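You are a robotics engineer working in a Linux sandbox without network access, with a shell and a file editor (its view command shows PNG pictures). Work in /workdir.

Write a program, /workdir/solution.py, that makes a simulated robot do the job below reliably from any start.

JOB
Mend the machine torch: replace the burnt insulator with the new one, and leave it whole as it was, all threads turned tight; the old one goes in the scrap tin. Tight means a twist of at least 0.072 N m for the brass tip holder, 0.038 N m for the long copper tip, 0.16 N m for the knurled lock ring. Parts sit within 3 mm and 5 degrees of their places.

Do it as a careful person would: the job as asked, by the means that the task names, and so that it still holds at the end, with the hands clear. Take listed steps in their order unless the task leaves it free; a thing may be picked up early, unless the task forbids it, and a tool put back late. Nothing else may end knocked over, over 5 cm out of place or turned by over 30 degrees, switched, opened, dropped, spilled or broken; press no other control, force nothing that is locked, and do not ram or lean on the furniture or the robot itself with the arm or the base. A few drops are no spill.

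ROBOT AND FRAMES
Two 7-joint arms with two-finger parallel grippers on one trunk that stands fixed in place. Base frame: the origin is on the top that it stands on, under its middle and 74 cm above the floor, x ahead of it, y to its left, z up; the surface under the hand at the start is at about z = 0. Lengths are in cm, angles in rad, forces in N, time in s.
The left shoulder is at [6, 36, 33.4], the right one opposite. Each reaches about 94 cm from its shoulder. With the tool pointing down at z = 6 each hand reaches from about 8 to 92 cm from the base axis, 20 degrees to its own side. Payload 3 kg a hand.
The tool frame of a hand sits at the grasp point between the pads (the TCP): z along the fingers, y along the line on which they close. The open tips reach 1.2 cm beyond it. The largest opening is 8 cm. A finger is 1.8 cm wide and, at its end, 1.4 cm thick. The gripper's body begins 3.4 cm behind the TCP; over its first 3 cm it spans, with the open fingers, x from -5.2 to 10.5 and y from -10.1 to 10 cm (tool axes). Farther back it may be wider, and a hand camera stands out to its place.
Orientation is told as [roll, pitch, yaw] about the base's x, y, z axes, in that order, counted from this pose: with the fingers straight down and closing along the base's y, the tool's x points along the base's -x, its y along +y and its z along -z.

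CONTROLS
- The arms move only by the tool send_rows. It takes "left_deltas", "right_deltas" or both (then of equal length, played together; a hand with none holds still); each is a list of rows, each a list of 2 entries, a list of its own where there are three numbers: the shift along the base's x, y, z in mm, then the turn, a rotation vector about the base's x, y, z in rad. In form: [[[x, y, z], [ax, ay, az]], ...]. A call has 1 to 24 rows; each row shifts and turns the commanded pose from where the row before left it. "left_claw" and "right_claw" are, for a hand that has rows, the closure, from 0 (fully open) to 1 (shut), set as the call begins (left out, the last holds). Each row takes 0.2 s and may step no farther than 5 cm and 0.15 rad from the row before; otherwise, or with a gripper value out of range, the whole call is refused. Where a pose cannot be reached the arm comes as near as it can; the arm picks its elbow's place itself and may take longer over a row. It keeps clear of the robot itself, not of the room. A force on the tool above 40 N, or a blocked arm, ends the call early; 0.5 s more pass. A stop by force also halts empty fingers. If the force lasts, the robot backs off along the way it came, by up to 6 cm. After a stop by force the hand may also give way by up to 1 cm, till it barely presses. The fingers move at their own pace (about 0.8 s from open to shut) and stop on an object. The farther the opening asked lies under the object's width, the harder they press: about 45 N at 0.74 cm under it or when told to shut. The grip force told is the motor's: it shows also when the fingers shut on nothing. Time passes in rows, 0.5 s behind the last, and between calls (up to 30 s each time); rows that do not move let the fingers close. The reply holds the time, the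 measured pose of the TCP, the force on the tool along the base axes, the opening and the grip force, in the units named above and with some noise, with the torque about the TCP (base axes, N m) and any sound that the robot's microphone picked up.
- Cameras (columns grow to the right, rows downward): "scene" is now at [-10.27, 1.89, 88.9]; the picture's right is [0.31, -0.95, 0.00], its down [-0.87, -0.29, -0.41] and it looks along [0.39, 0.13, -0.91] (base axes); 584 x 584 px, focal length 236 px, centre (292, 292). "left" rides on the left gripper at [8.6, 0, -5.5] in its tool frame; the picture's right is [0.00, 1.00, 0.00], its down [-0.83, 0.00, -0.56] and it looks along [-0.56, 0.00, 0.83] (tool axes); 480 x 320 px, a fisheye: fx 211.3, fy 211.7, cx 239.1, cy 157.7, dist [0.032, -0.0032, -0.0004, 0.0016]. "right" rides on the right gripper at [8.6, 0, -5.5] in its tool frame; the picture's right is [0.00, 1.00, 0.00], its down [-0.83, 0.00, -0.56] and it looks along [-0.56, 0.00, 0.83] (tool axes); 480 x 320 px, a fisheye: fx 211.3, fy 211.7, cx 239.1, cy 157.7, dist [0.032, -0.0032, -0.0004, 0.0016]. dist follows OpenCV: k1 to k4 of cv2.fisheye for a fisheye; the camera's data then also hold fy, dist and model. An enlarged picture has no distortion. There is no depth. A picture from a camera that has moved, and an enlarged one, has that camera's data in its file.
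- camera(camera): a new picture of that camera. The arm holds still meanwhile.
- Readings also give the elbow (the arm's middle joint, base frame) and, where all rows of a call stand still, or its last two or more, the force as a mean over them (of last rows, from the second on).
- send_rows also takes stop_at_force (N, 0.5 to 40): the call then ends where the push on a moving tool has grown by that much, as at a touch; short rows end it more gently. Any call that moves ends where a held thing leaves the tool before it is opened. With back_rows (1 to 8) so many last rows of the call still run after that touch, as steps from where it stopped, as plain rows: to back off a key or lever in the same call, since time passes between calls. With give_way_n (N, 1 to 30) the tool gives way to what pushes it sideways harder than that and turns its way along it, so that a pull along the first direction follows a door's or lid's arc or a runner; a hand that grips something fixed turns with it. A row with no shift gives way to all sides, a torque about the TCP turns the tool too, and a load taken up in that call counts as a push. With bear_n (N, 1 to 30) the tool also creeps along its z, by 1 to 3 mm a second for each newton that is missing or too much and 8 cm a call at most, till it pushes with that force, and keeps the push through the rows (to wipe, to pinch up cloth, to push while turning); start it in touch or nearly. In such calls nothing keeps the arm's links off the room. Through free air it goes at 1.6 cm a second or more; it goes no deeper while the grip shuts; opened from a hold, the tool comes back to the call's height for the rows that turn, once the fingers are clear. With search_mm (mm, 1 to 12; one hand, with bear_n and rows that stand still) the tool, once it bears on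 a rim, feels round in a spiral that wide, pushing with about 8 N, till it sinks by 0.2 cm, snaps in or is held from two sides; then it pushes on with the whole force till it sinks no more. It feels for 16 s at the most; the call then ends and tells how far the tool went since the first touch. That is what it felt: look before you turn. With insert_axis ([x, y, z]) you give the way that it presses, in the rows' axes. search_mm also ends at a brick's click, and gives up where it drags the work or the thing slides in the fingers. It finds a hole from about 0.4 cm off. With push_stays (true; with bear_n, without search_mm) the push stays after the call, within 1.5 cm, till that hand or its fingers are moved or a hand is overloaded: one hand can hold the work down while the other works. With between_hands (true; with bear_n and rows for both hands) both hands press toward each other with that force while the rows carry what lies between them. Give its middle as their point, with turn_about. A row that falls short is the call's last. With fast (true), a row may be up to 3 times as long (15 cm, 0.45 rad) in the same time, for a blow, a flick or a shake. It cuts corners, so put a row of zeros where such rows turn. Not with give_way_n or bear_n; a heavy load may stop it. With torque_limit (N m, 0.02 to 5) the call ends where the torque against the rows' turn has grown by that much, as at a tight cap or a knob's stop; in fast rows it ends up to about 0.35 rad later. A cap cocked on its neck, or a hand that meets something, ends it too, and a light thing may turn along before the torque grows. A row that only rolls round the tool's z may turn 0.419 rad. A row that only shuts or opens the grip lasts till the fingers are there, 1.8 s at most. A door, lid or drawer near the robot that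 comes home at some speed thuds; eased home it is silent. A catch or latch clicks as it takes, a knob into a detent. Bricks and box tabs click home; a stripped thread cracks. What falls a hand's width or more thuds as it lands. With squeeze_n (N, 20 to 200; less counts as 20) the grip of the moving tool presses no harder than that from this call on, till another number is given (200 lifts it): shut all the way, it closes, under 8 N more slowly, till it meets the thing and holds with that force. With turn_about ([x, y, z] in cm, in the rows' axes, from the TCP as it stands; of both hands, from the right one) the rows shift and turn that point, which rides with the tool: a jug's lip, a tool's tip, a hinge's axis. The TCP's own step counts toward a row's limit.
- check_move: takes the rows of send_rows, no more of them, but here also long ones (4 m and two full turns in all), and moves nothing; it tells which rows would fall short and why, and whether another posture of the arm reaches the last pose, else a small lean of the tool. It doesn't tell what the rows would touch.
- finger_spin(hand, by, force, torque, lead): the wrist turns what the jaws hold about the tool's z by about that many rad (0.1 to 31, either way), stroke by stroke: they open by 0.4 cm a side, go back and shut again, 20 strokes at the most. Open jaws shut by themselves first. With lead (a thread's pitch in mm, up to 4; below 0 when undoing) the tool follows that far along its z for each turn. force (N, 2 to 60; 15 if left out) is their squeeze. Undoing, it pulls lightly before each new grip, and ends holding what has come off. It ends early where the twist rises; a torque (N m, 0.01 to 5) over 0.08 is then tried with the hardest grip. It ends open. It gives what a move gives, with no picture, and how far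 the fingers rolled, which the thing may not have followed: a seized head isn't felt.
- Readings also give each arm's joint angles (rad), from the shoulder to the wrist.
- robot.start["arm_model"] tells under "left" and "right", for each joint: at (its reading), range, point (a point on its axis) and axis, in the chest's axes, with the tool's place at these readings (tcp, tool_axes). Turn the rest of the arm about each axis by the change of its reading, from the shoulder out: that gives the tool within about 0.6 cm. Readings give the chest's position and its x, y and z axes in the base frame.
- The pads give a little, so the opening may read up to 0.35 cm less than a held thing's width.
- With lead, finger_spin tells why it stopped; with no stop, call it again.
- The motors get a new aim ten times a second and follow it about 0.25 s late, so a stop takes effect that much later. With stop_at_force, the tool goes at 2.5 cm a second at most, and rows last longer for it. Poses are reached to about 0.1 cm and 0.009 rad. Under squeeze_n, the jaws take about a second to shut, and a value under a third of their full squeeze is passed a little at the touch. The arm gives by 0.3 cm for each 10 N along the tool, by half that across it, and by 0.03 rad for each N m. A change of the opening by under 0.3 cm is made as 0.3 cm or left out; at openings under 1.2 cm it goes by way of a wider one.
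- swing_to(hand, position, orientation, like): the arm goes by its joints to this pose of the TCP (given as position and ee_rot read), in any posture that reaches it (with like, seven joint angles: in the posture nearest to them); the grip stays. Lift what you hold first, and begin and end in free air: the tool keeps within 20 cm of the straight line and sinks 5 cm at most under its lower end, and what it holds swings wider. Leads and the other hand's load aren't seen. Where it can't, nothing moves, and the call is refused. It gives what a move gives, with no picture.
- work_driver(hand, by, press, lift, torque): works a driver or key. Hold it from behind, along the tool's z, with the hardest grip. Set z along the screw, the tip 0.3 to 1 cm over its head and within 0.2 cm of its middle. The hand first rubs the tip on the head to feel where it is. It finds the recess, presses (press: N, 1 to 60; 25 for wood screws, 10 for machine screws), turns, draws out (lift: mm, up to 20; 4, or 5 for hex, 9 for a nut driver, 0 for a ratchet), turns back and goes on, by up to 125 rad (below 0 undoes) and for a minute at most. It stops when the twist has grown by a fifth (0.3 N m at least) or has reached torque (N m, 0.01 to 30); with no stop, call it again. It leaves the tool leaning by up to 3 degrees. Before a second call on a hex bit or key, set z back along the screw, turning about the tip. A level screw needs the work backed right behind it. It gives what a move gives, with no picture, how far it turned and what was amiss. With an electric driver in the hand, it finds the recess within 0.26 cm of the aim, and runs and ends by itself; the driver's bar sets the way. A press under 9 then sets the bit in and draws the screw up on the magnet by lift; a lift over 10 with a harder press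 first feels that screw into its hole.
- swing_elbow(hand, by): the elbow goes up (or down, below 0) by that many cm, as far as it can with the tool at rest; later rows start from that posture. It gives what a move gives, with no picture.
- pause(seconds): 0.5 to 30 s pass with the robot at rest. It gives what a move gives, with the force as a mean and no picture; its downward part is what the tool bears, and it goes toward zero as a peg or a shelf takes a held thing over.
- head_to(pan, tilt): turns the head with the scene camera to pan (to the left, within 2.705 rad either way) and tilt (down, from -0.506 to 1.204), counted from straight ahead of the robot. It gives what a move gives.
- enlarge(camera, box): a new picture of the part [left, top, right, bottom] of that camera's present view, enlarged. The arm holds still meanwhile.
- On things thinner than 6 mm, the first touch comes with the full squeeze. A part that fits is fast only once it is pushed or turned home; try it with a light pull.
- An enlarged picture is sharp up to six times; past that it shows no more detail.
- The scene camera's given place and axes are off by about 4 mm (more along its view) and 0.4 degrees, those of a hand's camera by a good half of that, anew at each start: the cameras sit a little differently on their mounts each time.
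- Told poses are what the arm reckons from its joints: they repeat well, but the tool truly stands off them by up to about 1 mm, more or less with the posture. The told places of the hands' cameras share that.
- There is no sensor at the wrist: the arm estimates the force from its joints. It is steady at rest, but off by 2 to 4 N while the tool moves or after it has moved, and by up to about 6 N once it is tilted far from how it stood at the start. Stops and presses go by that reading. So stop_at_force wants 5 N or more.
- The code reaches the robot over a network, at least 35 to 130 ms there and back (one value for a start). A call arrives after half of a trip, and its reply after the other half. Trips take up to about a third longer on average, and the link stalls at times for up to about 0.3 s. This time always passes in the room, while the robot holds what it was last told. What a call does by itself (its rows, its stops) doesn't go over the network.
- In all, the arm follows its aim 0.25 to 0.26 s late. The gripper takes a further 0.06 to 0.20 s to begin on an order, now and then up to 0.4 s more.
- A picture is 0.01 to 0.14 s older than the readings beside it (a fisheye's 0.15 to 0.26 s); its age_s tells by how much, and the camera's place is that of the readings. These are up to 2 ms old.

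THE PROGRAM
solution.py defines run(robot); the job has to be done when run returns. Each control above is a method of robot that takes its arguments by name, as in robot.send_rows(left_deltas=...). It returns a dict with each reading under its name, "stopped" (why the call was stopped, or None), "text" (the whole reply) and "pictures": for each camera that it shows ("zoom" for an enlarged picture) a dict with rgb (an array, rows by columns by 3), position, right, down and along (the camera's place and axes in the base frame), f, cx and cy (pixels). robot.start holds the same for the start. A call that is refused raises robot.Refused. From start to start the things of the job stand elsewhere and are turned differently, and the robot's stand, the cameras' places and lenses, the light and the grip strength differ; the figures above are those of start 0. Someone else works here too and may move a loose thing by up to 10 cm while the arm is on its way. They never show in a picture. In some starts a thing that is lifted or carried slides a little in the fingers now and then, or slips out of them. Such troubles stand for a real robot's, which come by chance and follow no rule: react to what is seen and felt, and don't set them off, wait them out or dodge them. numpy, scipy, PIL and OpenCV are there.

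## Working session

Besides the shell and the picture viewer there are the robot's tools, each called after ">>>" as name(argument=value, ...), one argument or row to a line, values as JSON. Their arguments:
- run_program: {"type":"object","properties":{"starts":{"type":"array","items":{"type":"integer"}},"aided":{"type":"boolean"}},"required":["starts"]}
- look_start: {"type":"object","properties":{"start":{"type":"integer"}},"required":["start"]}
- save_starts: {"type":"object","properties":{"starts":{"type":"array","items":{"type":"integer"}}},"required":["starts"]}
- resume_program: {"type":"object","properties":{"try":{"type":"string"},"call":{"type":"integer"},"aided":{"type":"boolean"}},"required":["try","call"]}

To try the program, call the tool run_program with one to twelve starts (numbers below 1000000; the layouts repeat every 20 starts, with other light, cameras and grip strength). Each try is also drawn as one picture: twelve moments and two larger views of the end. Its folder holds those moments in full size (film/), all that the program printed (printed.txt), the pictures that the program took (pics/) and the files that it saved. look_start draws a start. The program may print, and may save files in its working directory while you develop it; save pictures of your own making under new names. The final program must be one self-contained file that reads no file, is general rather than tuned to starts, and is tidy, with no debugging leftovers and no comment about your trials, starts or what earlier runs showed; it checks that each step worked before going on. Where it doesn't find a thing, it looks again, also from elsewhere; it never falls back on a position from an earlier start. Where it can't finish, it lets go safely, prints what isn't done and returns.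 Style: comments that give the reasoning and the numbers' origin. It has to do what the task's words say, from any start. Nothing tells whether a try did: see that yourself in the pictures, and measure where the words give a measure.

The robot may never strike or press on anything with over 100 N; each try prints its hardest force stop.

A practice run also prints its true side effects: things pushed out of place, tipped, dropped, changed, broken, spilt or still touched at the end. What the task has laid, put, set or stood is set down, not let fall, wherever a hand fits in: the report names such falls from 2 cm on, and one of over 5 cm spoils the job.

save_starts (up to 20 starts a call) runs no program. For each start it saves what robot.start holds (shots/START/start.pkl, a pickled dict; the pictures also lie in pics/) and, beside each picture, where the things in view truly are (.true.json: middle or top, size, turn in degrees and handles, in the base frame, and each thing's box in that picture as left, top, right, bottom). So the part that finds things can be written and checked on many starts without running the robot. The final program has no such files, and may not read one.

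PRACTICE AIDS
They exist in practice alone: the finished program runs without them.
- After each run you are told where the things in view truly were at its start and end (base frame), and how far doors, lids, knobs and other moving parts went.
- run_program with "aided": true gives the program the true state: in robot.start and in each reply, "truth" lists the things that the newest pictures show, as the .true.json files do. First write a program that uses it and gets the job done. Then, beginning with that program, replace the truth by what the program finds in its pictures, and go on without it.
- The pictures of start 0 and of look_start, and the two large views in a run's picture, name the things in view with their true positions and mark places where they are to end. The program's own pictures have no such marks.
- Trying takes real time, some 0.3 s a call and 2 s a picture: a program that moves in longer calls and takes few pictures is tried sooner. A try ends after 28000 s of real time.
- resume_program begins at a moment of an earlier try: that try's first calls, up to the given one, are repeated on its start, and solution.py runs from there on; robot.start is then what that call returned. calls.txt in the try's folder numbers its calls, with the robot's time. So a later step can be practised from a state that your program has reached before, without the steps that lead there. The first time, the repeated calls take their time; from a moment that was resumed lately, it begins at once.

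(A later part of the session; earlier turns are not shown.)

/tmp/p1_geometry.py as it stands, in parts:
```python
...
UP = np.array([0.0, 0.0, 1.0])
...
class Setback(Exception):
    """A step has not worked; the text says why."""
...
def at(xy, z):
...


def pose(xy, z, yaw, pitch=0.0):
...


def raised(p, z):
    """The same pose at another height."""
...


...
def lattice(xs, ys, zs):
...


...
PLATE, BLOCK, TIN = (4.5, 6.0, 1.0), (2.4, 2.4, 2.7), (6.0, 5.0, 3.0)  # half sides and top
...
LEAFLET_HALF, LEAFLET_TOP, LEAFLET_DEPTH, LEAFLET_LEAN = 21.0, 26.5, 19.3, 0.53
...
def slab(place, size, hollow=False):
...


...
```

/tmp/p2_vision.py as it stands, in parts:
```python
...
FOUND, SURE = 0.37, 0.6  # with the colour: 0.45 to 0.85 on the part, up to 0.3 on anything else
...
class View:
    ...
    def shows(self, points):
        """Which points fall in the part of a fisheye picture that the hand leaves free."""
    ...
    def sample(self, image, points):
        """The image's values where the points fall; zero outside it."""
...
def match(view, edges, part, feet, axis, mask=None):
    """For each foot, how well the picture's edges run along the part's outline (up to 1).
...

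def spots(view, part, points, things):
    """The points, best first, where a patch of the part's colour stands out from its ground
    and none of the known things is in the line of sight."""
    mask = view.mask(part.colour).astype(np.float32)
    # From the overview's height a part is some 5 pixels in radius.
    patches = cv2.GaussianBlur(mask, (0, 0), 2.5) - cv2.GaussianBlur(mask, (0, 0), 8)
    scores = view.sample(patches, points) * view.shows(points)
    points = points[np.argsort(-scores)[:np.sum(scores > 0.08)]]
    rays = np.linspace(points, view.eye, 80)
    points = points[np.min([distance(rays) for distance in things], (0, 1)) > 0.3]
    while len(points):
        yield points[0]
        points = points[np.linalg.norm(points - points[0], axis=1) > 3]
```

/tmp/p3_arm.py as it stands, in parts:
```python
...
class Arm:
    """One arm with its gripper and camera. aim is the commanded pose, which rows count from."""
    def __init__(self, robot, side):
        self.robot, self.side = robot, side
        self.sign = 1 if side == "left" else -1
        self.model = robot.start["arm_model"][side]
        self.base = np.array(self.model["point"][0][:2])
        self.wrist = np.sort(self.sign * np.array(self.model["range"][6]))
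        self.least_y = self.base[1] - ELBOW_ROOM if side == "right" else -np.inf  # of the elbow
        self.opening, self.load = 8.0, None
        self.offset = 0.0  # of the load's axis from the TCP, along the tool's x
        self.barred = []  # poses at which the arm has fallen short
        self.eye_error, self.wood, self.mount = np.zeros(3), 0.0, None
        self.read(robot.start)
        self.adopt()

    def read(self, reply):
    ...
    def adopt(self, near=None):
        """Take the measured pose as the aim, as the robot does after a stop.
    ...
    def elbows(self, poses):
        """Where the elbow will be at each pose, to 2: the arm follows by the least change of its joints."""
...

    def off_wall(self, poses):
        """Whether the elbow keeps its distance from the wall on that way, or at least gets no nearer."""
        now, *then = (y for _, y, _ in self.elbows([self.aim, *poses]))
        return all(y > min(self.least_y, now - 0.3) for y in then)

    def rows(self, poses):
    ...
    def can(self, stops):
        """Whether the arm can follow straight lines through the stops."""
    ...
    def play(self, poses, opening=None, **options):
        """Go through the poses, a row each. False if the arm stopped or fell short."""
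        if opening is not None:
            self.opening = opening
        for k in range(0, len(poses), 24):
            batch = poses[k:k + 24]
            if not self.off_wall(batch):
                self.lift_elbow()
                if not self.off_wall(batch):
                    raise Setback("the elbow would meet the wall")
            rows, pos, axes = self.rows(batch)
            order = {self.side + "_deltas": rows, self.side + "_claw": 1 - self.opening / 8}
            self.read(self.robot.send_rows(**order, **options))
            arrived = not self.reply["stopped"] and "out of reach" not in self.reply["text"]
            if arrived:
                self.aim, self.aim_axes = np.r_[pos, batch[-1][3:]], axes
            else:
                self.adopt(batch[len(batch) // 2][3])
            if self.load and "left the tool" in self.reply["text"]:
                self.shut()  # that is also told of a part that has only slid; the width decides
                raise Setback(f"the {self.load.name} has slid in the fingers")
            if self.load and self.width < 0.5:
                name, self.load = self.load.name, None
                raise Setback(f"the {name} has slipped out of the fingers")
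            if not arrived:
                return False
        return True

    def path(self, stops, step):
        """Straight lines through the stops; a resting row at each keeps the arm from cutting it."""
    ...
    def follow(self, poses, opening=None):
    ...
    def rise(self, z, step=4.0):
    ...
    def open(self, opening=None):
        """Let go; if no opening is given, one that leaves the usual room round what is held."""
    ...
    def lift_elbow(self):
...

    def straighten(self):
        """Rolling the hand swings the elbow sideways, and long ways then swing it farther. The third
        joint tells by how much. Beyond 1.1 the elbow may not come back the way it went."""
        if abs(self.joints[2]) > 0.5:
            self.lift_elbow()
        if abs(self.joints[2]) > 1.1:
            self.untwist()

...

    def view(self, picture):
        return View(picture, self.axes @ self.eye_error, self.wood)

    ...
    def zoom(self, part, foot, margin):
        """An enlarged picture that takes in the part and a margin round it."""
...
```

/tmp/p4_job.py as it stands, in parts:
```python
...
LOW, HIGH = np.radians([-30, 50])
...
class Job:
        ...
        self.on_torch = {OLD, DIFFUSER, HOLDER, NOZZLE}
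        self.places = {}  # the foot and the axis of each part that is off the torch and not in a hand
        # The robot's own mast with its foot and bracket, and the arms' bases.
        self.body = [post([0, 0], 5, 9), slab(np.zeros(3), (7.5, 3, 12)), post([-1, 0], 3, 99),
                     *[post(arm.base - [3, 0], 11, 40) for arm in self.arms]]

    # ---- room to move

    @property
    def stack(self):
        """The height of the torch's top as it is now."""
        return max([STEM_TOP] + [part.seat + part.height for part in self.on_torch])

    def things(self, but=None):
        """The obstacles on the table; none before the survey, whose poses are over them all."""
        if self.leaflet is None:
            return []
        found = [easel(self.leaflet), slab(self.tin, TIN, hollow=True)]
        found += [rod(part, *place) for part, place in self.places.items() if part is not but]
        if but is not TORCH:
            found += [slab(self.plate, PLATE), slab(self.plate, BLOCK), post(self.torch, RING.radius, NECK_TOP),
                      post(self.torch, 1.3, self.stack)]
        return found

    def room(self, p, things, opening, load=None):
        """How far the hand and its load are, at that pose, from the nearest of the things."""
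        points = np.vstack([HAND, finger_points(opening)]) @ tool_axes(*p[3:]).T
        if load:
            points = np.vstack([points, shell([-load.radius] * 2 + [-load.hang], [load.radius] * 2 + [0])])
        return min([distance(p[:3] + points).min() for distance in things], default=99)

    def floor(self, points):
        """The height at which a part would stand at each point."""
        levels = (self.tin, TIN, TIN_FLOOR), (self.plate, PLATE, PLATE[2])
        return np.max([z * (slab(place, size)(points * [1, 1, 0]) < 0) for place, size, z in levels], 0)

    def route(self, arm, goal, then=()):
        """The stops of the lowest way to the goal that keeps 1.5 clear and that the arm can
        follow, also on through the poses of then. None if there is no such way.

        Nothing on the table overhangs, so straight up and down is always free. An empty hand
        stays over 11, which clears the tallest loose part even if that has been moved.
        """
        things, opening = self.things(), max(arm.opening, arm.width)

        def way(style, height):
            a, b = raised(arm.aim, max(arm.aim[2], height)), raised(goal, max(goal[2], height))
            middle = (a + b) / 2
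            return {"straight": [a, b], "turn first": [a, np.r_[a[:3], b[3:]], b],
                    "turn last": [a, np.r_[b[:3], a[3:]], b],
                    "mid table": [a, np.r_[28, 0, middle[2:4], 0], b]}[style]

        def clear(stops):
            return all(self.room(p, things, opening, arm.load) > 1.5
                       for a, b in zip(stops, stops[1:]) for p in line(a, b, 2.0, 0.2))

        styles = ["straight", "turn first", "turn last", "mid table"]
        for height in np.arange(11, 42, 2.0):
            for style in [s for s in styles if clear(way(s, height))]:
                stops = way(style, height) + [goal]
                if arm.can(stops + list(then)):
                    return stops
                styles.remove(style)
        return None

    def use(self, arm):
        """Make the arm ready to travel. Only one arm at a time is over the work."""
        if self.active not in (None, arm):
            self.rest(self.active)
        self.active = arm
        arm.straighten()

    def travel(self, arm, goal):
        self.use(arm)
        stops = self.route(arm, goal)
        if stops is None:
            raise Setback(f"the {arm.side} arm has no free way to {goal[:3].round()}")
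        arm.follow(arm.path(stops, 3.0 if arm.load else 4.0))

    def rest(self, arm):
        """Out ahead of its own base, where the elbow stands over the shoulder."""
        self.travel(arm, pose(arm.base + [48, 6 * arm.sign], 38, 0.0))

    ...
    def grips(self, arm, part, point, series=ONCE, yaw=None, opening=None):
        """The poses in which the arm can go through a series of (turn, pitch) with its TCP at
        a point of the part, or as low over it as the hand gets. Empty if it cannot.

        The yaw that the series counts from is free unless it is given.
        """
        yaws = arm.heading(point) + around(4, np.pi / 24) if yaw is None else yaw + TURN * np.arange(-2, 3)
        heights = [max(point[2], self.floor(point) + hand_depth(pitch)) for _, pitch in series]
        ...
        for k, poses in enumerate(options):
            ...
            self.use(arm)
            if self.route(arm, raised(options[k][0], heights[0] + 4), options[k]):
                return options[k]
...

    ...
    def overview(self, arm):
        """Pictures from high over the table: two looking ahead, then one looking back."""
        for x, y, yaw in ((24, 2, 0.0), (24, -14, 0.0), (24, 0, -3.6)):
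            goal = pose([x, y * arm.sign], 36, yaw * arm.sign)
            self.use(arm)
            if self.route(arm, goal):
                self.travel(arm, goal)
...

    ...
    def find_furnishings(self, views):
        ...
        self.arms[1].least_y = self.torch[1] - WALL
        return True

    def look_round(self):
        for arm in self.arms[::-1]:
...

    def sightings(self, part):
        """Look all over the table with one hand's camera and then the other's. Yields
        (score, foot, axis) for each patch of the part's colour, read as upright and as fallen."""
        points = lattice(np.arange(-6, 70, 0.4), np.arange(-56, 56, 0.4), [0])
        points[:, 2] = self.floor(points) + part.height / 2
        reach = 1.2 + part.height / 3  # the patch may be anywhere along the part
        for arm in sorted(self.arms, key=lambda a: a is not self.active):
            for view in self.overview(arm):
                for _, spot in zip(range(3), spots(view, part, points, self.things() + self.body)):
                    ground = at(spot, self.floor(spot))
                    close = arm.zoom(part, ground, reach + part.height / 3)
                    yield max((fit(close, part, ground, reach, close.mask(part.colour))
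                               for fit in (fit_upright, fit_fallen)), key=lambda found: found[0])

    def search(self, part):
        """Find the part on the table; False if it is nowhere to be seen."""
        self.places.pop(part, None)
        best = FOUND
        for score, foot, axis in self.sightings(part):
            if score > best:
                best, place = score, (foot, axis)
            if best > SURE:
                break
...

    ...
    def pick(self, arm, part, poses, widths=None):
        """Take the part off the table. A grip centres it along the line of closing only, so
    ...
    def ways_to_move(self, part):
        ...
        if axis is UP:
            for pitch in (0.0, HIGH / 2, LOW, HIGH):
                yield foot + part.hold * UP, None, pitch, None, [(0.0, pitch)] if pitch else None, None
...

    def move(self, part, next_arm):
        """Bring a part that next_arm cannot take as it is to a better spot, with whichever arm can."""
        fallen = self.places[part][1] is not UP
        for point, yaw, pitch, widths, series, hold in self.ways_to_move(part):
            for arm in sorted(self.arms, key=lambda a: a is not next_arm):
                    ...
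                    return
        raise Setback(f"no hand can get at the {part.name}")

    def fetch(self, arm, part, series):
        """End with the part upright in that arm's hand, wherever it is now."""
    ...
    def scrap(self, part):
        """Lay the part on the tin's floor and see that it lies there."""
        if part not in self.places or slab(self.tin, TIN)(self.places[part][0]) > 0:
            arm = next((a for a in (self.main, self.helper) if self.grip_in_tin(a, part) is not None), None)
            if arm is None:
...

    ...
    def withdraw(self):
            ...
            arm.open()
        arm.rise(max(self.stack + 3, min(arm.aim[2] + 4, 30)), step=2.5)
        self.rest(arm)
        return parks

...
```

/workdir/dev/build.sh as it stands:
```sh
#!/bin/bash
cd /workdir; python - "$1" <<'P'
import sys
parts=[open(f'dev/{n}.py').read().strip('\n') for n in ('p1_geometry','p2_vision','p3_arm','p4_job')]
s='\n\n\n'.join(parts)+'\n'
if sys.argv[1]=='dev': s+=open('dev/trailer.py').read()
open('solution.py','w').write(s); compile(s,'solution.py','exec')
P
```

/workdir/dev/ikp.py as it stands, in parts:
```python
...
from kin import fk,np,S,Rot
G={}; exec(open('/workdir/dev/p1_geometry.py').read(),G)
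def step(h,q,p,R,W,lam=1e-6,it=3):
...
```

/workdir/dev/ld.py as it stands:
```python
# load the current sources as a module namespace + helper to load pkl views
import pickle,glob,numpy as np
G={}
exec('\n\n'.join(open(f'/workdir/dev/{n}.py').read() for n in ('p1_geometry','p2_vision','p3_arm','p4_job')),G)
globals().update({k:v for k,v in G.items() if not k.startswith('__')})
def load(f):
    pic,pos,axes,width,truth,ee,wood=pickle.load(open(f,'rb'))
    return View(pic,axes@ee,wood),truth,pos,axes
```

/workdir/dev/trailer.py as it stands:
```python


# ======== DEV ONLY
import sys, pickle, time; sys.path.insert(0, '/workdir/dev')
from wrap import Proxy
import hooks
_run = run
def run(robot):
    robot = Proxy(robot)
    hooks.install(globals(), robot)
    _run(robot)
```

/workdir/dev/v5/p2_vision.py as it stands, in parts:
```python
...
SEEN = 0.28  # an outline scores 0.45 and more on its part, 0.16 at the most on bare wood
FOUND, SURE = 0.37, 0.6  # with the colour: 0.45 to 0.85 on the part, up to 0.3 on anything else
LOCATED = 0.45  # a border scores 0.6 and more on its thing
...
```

```bash
cd /workdir && python - <<'P'
import re
def sub(f,a,b):
    s=open(f).read(); assert s.count(a)==1,(f,a,s.count(a)); open(f,'w').write(s.replace(a,b))
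A='dev/p3_arm.py'; J='dev/p4_job.py'; V='dev/p2_vision.py'
sub(A,'''    def off_wall(self, poses):
        """Whether the elbow keeps its distance from the wall on that way, or at least gets no nearer."""
        now, *then = (y for _, y, _ in self.elbows([self.aim, *poses]))
        return all(y > min(self.least_y, now - 0.3) for y in then)
''','''    def off_wall(self, poses, slack=0.0):
        """Whether the elbow keeps its distance from the wall on that way, or at least gets no nearer."""
        now, *then = (y for _, y, _ in self.elbows([self.aim, *poses]))
        return all(y > min(self.least_y, now - 0.3) - slack for y in then)
''')
sub(A,'''            if not self.off_wall(batch):
                self.lift_elbow()
                if not self.off_wall(batch):
''','''            if not self.off_wall(batch, 1.0):  # a way that was just good as planned still passes
                self.lift_elbow()
                if not self.off_wall(batch, 1.0):
''')
sub(A,'''        self.opening, self.load = 8.0, None
''','''        self.ease = 0.4 if side == "right" else 0.0  # the third joint's angle that has the elbow off the wall
        self.opening, self.load = 8.0, None
''')
s=open(A).read(); i=s.index('    def straighten(self):'); j=s.index('    def view(self, picture):')
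s=s[:i]+'''    @property
    def twist(self):
        """Rolling the hand swings the elbow sideways, and long ways then swing it farther.
        The third joint tells by how much."""
        return abs(self.joints[2] - self.ease)

    def straighten(self):
        """Beyond a twist of about 1 the elbow may not come back the way it went."""
        if self.twist > 0.4:
            self.lift_elbow()
        if self.twist > 0.9:
            self.untwist()

    def untwist(self):
        """Swing to the same pose with the third joint's turn given to the first, which shares its axis
        when the upper arm is upright. A swing may stray far and sink by 5, and a load hangs by up to 7,
        so it is made that high over the leaflet, or as high as the wall allows."""
        heights = np.linspace(max(self.aim[2], LEAFLET_TOP + 13), self.aim[2], 8)
        self.play(next(filter(self.off_wall, (self.path([raised(self.aim, z)], 3.0) for z in heights))))
        q = self.joints
        order = dict(hand=self.side, position=self.pos.tolist(), orientation=list(self.reply[self.side + "_ee_rot"]),
                     like=[q[0] + q[2] - self.ease, q[1], self.ease, q[3], 0.0, q[5], q[6]])
        for _ in range(4):
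            with contextlib.suppress(self.robot.Refused):  # its planner does not find the way every time
                self.read(self.robot.swing_to(**order))
                return self.adopt()

'''+s[j:]
open(A,'w').write(s)
P
python - <<'P'
import re,glob,numpy as np
# distribution of q3 at 'use' moments in run 030/033 (right & left)
for side in 'rl':
    q=[]
    for f in glob.glob('/workdir/runs/033*/log.txt'):
        L=open(f).read().split('\n'); last=None
        for l in L:
            m=re.match(r'\d+ \w+ (\w) t.*Q\[([^]]*)\]',l)
            if m and m[1]==side: last=[float(v) for v in m[2].split(',')]
            if re.match(r'\d+ check_ '+side,l) and last: q.append(last[2]); last=None
    print(side,np.histogram(q,np.arange(-1.65,1.7,.3))[0])
print(np.arange(-1.5,1.6,.3).round(1))
P
grep -c '>> untwist' runs/033*/log.txt | tr '\n' ' '; grep -c '>> lift_elbow' runs/033*/log.txt | cut -d: -f2 | tr '\n' ' '
```

```text
r [  0   0   0   8  50 106 166 155   8   0   0]
l [  0   0   3  42 141 247 270 151  22   0   0]
[-1.5 -1.2 -0.9 -0.6 -0.3  0.   0.3  0.6  0.9  1.2  1.5]
runs/033_start24/log.txt:0 runs/033_start28/log.txt:0 runs/033_start31/log.txt:7 runs/033_start32/log.txt:0 runs/033_start33/log.txt:0 runs/033_start35/log.txt:0 runs/033_start36/log.txt:1 runs/033_start38/log.txt:0 runs/033_start39/log.txt:0 runs/033_start40/log.txt:0 runs/033_start44/log.txt:0 runs/033_start48/log.txt:0 39 47 42 17 24 24 15 22 41 43 3 62 
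```

```bash
cd /workdir && cat > dev/ed.py <<'P'
A='/workdir/dev/p3_arm.py'; J='/workdir/dev/p4_job.py'; V='/workdir/dev/p2_vision.py'; Gm='/workdir/dev/p1_geometry.py'
def sub(f,a,b):
    s=open(f).read(); assert s.count(a)==1,(f,a,s.count(a)); open(f,'w').write(s.replace(a,b))
def span(f,a,b,new):
    s=open(f).read(); assert s.count(a)==1,(a,s.count(a)); i=s.index(a); j=s.index(b,i+1); open(f,'w').write(s[:i]+new+s[j:])
P
python - <<'P'
import sys; sys.path.insert(0,'dev')
from ed import *
span(A,'    @property\n    def twist','    def untwist','''    def straighten(self):
        """Rolling the hand swings the elbow sideways, and long ways then swing it farther. The third
        joint tells by how much. Beyond 1.1 the elbow may not come back the way it went."""
        if abs(self.joints[2]) > 0.5:
            self.lift_elbow()
        if abs(self.joints[2]) > 1.1:
            self.untwist()

''')
sub(A,"# the third joint's angle that has the elbow off the wall","# the third joint's angle that best keeps off the wall")
sub(J,'''    def route(self, arm, goal, then=()):
        """The stops of the lowest way''','''    def lowest_way(self, arm, goal, then):
        """The stops of the lowest way''')
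span(J,'    def use(self, arm):','    def rest(self, arm):','''    def route(self, arm, goal, then=()):
        """Make the arm ready and find its way, if need be from an easier posture."""
        if self.active not in (None, arm):
            self.rest(self.active)  # only one arm at a time is over the work
        self.active = arm
        arm.straighten()
        stops = self.lowest_way(arm, goal, then)
        if stops is None and abs(arm.joints[2] - arm.ease) > 0.5:
            arm.untwist()
            stops = self.lowest_way(arm, goal, then)
        return stops

    def travel(self, arm, goal):
        stops = self.route(arm, goal)
        if stops is None:
            raise Setback(f"the {arm.side} arm has no free way to {goal[:3].round()}")
        arm.follow(arm.path(stops, 3.0 if arm.load else 4.0))

''')
sub(J,'''            self.use(arm)
            if self.route(arm, raised''','''            if self.route(arm, raised''')
sub(J,'''        """Pictures from high over the table: two looking ahead, then one looking back."""
        for x, y, yaw in ((24, 2, 0.0), (24, -14, 0.0), (24, 0, -3.6)):
            goal = pose([x, y * arm.sign], 36, yaw * arm.sign)
            self.use(arm)
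''','''        """Pictures from high over the table: two looking ahead, then one looking back.
        All are taken 44 or more from the arm's base, which keeps its elbow over its shoulder."""
        for y, yaw in ((-4, 0.0), (-17, 0.0), (-5, -3.6)):
            goal = pose([24, y * arm.sign], 36, yaw * arm.sign)
''')
span(J,'    def sightings(self, part):','    def search(self, part):','''    def sightings(self, part):
        """Look all over the table with one hand's camera and then the other's. Yields
        (score, foot, axis) for each patch of the part's colour, read as upright and as fallen."""
        table = lattice(np.arange(-6, 70, 0.4), np.arange(-56, 56, 0.4), [0])
        table[:, 2] = self.floor(table) + part.height / 2
        reach = 1.2 + part.height / 3  # the patch may be anywhere along the part
        for arm in sorted(self.arms, key=lambda a: a is not self.active):
            things = self.things() + self.body
            for view in self.overview(arm):
                points = table[view.shows(table)]
                # The tin and the plate lend a small part their colour, except in an enlarged picture.
                for picture in (view, *(arm.zoom(part, at(xy, 0), 7) for xy in (self.tin, self.torch))):
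                    for _, spot in zip(range(4), spots(picture, part, points, things)):
                        ground = at(spot, self.floor(spot))
                        close = arm.zoom(part, ground, reach + part.height / 3)
                        found = max((fit(close, part, ground, reach, close.mask(part.colour))
                                     for fit in (fit_upright, fit_fallen)), key=lambda found: found[0])
                        if found[0] < FOUND / 2:  # a shadow or a stain: the next views pass it over
                            points = points[np.linalg.norm(points - spot, axis=1) > reach]
                        yield found

''')
span(V,'def spots(view','    points = points[np.argsort','''def spots(view, part, points, things):
    """The points, best first, where a patch of the part's colour stands out from its ground
    and none of the known things is in the line of sight."""
    mask = view.mask(part.colour).astype(np.float32)
    scale = view.focal[0] / view.eye[2]  # pixels to the cm, which is about a part's radius
    scores = view.sample(cv2.GaussianBlur(mask, (0, 0), scale / 2) - cv2.GaussianBlur(mask, (0, 0), 1.6 * scale), points)
''')
P
grep -n "self.use" dev/p4_job.py; tail -16 dev/p2_vision.py
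```

```text
    scores = match(view, view.edges(feet[0], 0.05), part, feet, UP)
    return feet[scores.argmax(), 2], scores.max()


def spots(view, part, points, things):
    """The points, best first, where a patch of the part's colour stands out from its ground
    and none of the known things is in the line of sight."""
    mask = view.mask(part.colour).astype(np.float32)
    scale = view.focal[0] / view.eye[2]  # pixels to the cm, which is about a part's radius
    scores = view.sample(cv2.GaussianBlur(mask, (0, 0), scale / 2) - cv2.GaussianBlur(mask, (0, 0), 1.6 * scale), points)
    points = points[np.argsort(-scores)[:np.sum(scores > 0.08)]]
    rays = np.linspace(points, view.eye, 80)
    points = points[np.min([distance(rays) for distance in things], (0, 1)) > 0.3]
    while len(points):
        yield points[0]
        points = points[np.linalg.norm(points - points[0], axis=1) > 3]
```

```bash
cd /workdir && python - <<'P'
import sys; sys.path.insert(0,'dev')
from ed import *
sub(V,'''    scores = view.sample(cv2.GaussianBlur(mask, (0, 0), scale / 2) - cv2.GaussianBlur(mask, (0, 0), 1.6 * scale), points)
''','''    patch, ground = (cv2.GaussianBlur(mask, (0, 0), size * scale) for size in (0.5, 1.6))
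    scores = view.sample(patch - ground, points)
''')
sub(V,"FOUND, SURE = 0.37, 0.6  # with the colour: 0.45 to 0.85 on the part, up to 0.3 on anything else",
"FOUND, SURE = 0.32, 0.6  # with the colour: 0.45 to 0.85 on the part, less if it leans, up to 0.3 elsewhere")
sub(J,"for pitch in (0.0, HIGH / 2, LOW, HIGH):","for pitch in (0.0, HIGH / 2, LOW / 2, LOW, HIGH):")
sub(J,'''        """Bring a part that next_arm cannot take as it is to a better spot, with whichever arm can."""
''','''        """Bring a part that next_arm cannot take as it is to a better spot, with whichever arm can.
        False if neither can get at it."""
''')
sub(J,'''                    return
        raise Setback(f"no hand can get at the {part.name}")
''','''                    return True
        return False
''')
sub(J,'''        for _ in range(4):
            foot, axis = self.places[part]
            poses = axis is UP and self.grips(arm, part, foot + part.hold * UP, series)
            if poses:
                return self.pick(arm, part, poses)
            self.move(part, arm)
        raise Setback(f"the {arm.side} hand cannot take the {part.name}")
''','''        for _ in range(5):
            foot, axis = self.places[part]
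            poses = axis is UP and self.grips(arm, part, foot + part.hold * UP, series)
            if poses:
                return self.pick(arm, part, poses)
            # If it cannot even be moved, a part within the hand's span may be in the way.
            apart = {p: np.linalg.norm(f - foot) for p, (f, _) in self.places.items() if not self.in_tin(p)}
            others = sorted((p for p in apart if p is not part and apart[p] < 11), key=apart.get)
            if not self.move(part, arm) and not any(self.move(other, self.main) for other in others):
                break
        raise Setback(f"the {arm.side} hand cannot get at the {part.name}")

    def in_tin(self, part):
        return part in self.places and slab(self.tin, TIN)(self.places[part][0]) < 0
''')
sub(J,"        if part not in self.places or slab(self.tin, TIN)(self.places[part][0]) > 0:\n","        if not self.in_tin(part):\n")
sub(J,'''        arm.rise(max(self.stack + 3, min(arm.aim[2] + 4, 30)), step=2.5)
        self.rest(arm)
''','''        z = max(self.stack + 3, min(arm.aim[2] + 4, 30), arm.aim[2])
        arm.play(arm.path([raised(arm.aim, z)], 2.5))  # or as far as the arm gets
        self.rest(arm)
''')
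P
sed -n '/def move/,/def look_at_tin/p' dev/p4_job.py | head -50; cat > /tmp/ov.py <<'P'
import sys; sys.path.insert(0,'/workdir/dev')
from ld import *
class R: pass
for s,q in ((4,None),(18,None),(6,None),(4,[1.2,-0.1,-0.6,2.1,-0.1,1.1,0.7])):
    r=R(); r.start=pickle.load(open(f'/workdir/shots/{s}/start.pkl','rb')); a=Arm(r,'right')
    if q: a.joints=q; a.aim=np.array([48.3,-4.74,36.07,0,0])
    for goals in ([pose([24,4],36,0),pose([24,17],36,0),pose([24,5],36,3.6)],):
        P=a.path(goals,4.0); E=np.array(list(a.elbows(P)))
        print(s,[round(E[k,1],1) for k in range(1,len(P)) if np.all(P[k]==P[k-1])],E[:,1].min().round(1))
P
python /tmp/ov.py
```

```text
    def move(self, part, next_arm):
        """Bring a part that next_arm cannot take as it is to a better spot, with whichever arm can.
        False if neither can get at it."""
        fallen = self.places[part][1] is not UP
        for point, yaw, pitch, widths, series, hold in self.ways_to_move(part):
            for arm in sorted(self.arms, key=lambda a: a is not next_arm):
                poses = self.grips(arm, part, point, [(0.0, pitch)], yaw, widths and widths[1] + SPARE)
                if poses:
                    self.pick(arm, part, poses, widths)
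                    if fallen:
                        arm.rise(self.stack + 3)  # it sticks out sideways
                    self.park(arm, next_arm, series, hold)
                    if fallen and not self.search(part):
                        raise Setback(f"the {part.name} has rolled away")
                    return True
        return False

    def fetch(self, arm, part, series):
        """End with the part upright in that arm's hand, wherever it is now."""
        if part in self.on_torch:
            self.lift_off(part)
            if arm is self.main:
                return
            self.park(self.main, arm)
        for _ in range(5):
            foot, axis = self.places[part]
            poses = axis is UP and self.grips(arm, part, foot + part.hold * UP, series)
            if poses:
                return self.pick(arm, part, poses)
            # If it cannot even be moved, a part within the hand's span may be in the way.
            apart = {p: np.linalg.norm(f - foot) for p, (f, _) in self.places.items() if not self.in_tin(p)}
            others = sorted((p for p in apart if p is not part and apart[p] < 11), key=apart.get)
            if not self.move(part, arm) and not any(self.move(other, self.main) for other in others):
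                break
        raise Setback(f"the {arm.side} hand cannot get at the {part.name}")

    def in_tin(self, part):
        return part in self.places and slab(self.tin, TIN)(self.places[part][0]) < 0

    def look_at_tin(self, arm, yaw):
4 [np.float64(-36.7), np.float64(-27.8), np.float64(-37.1)] -37.1
18 [np.float64(-36.7), np.float64(-27.8), np.float64(-37.1)] -37.1
6 [np.float64(-31.9), np.float64(-28.7), np.float64(-41.7)] -41.7
4 [np.float64(-39.9), np.float64(-27.7), np.float64(-39.9)] -40.0
```

```bash
cd /workdir && python - <<'P'
import sys; sys.path.insert(0,'dev')
from ed import *
sub(J,'''        for _ in range(5):
            foot, axis = self.places[part]
''','''        if part not in self.places:
            raise Setback(f"the {part.name} is lost")
        for _ in range(5):
            foot, axis = self.places[part]
''')
P
dev/build.sh dev && python -c "import ast;ast.parse(open('solution.py').read())"
```

```text
(no output)
```

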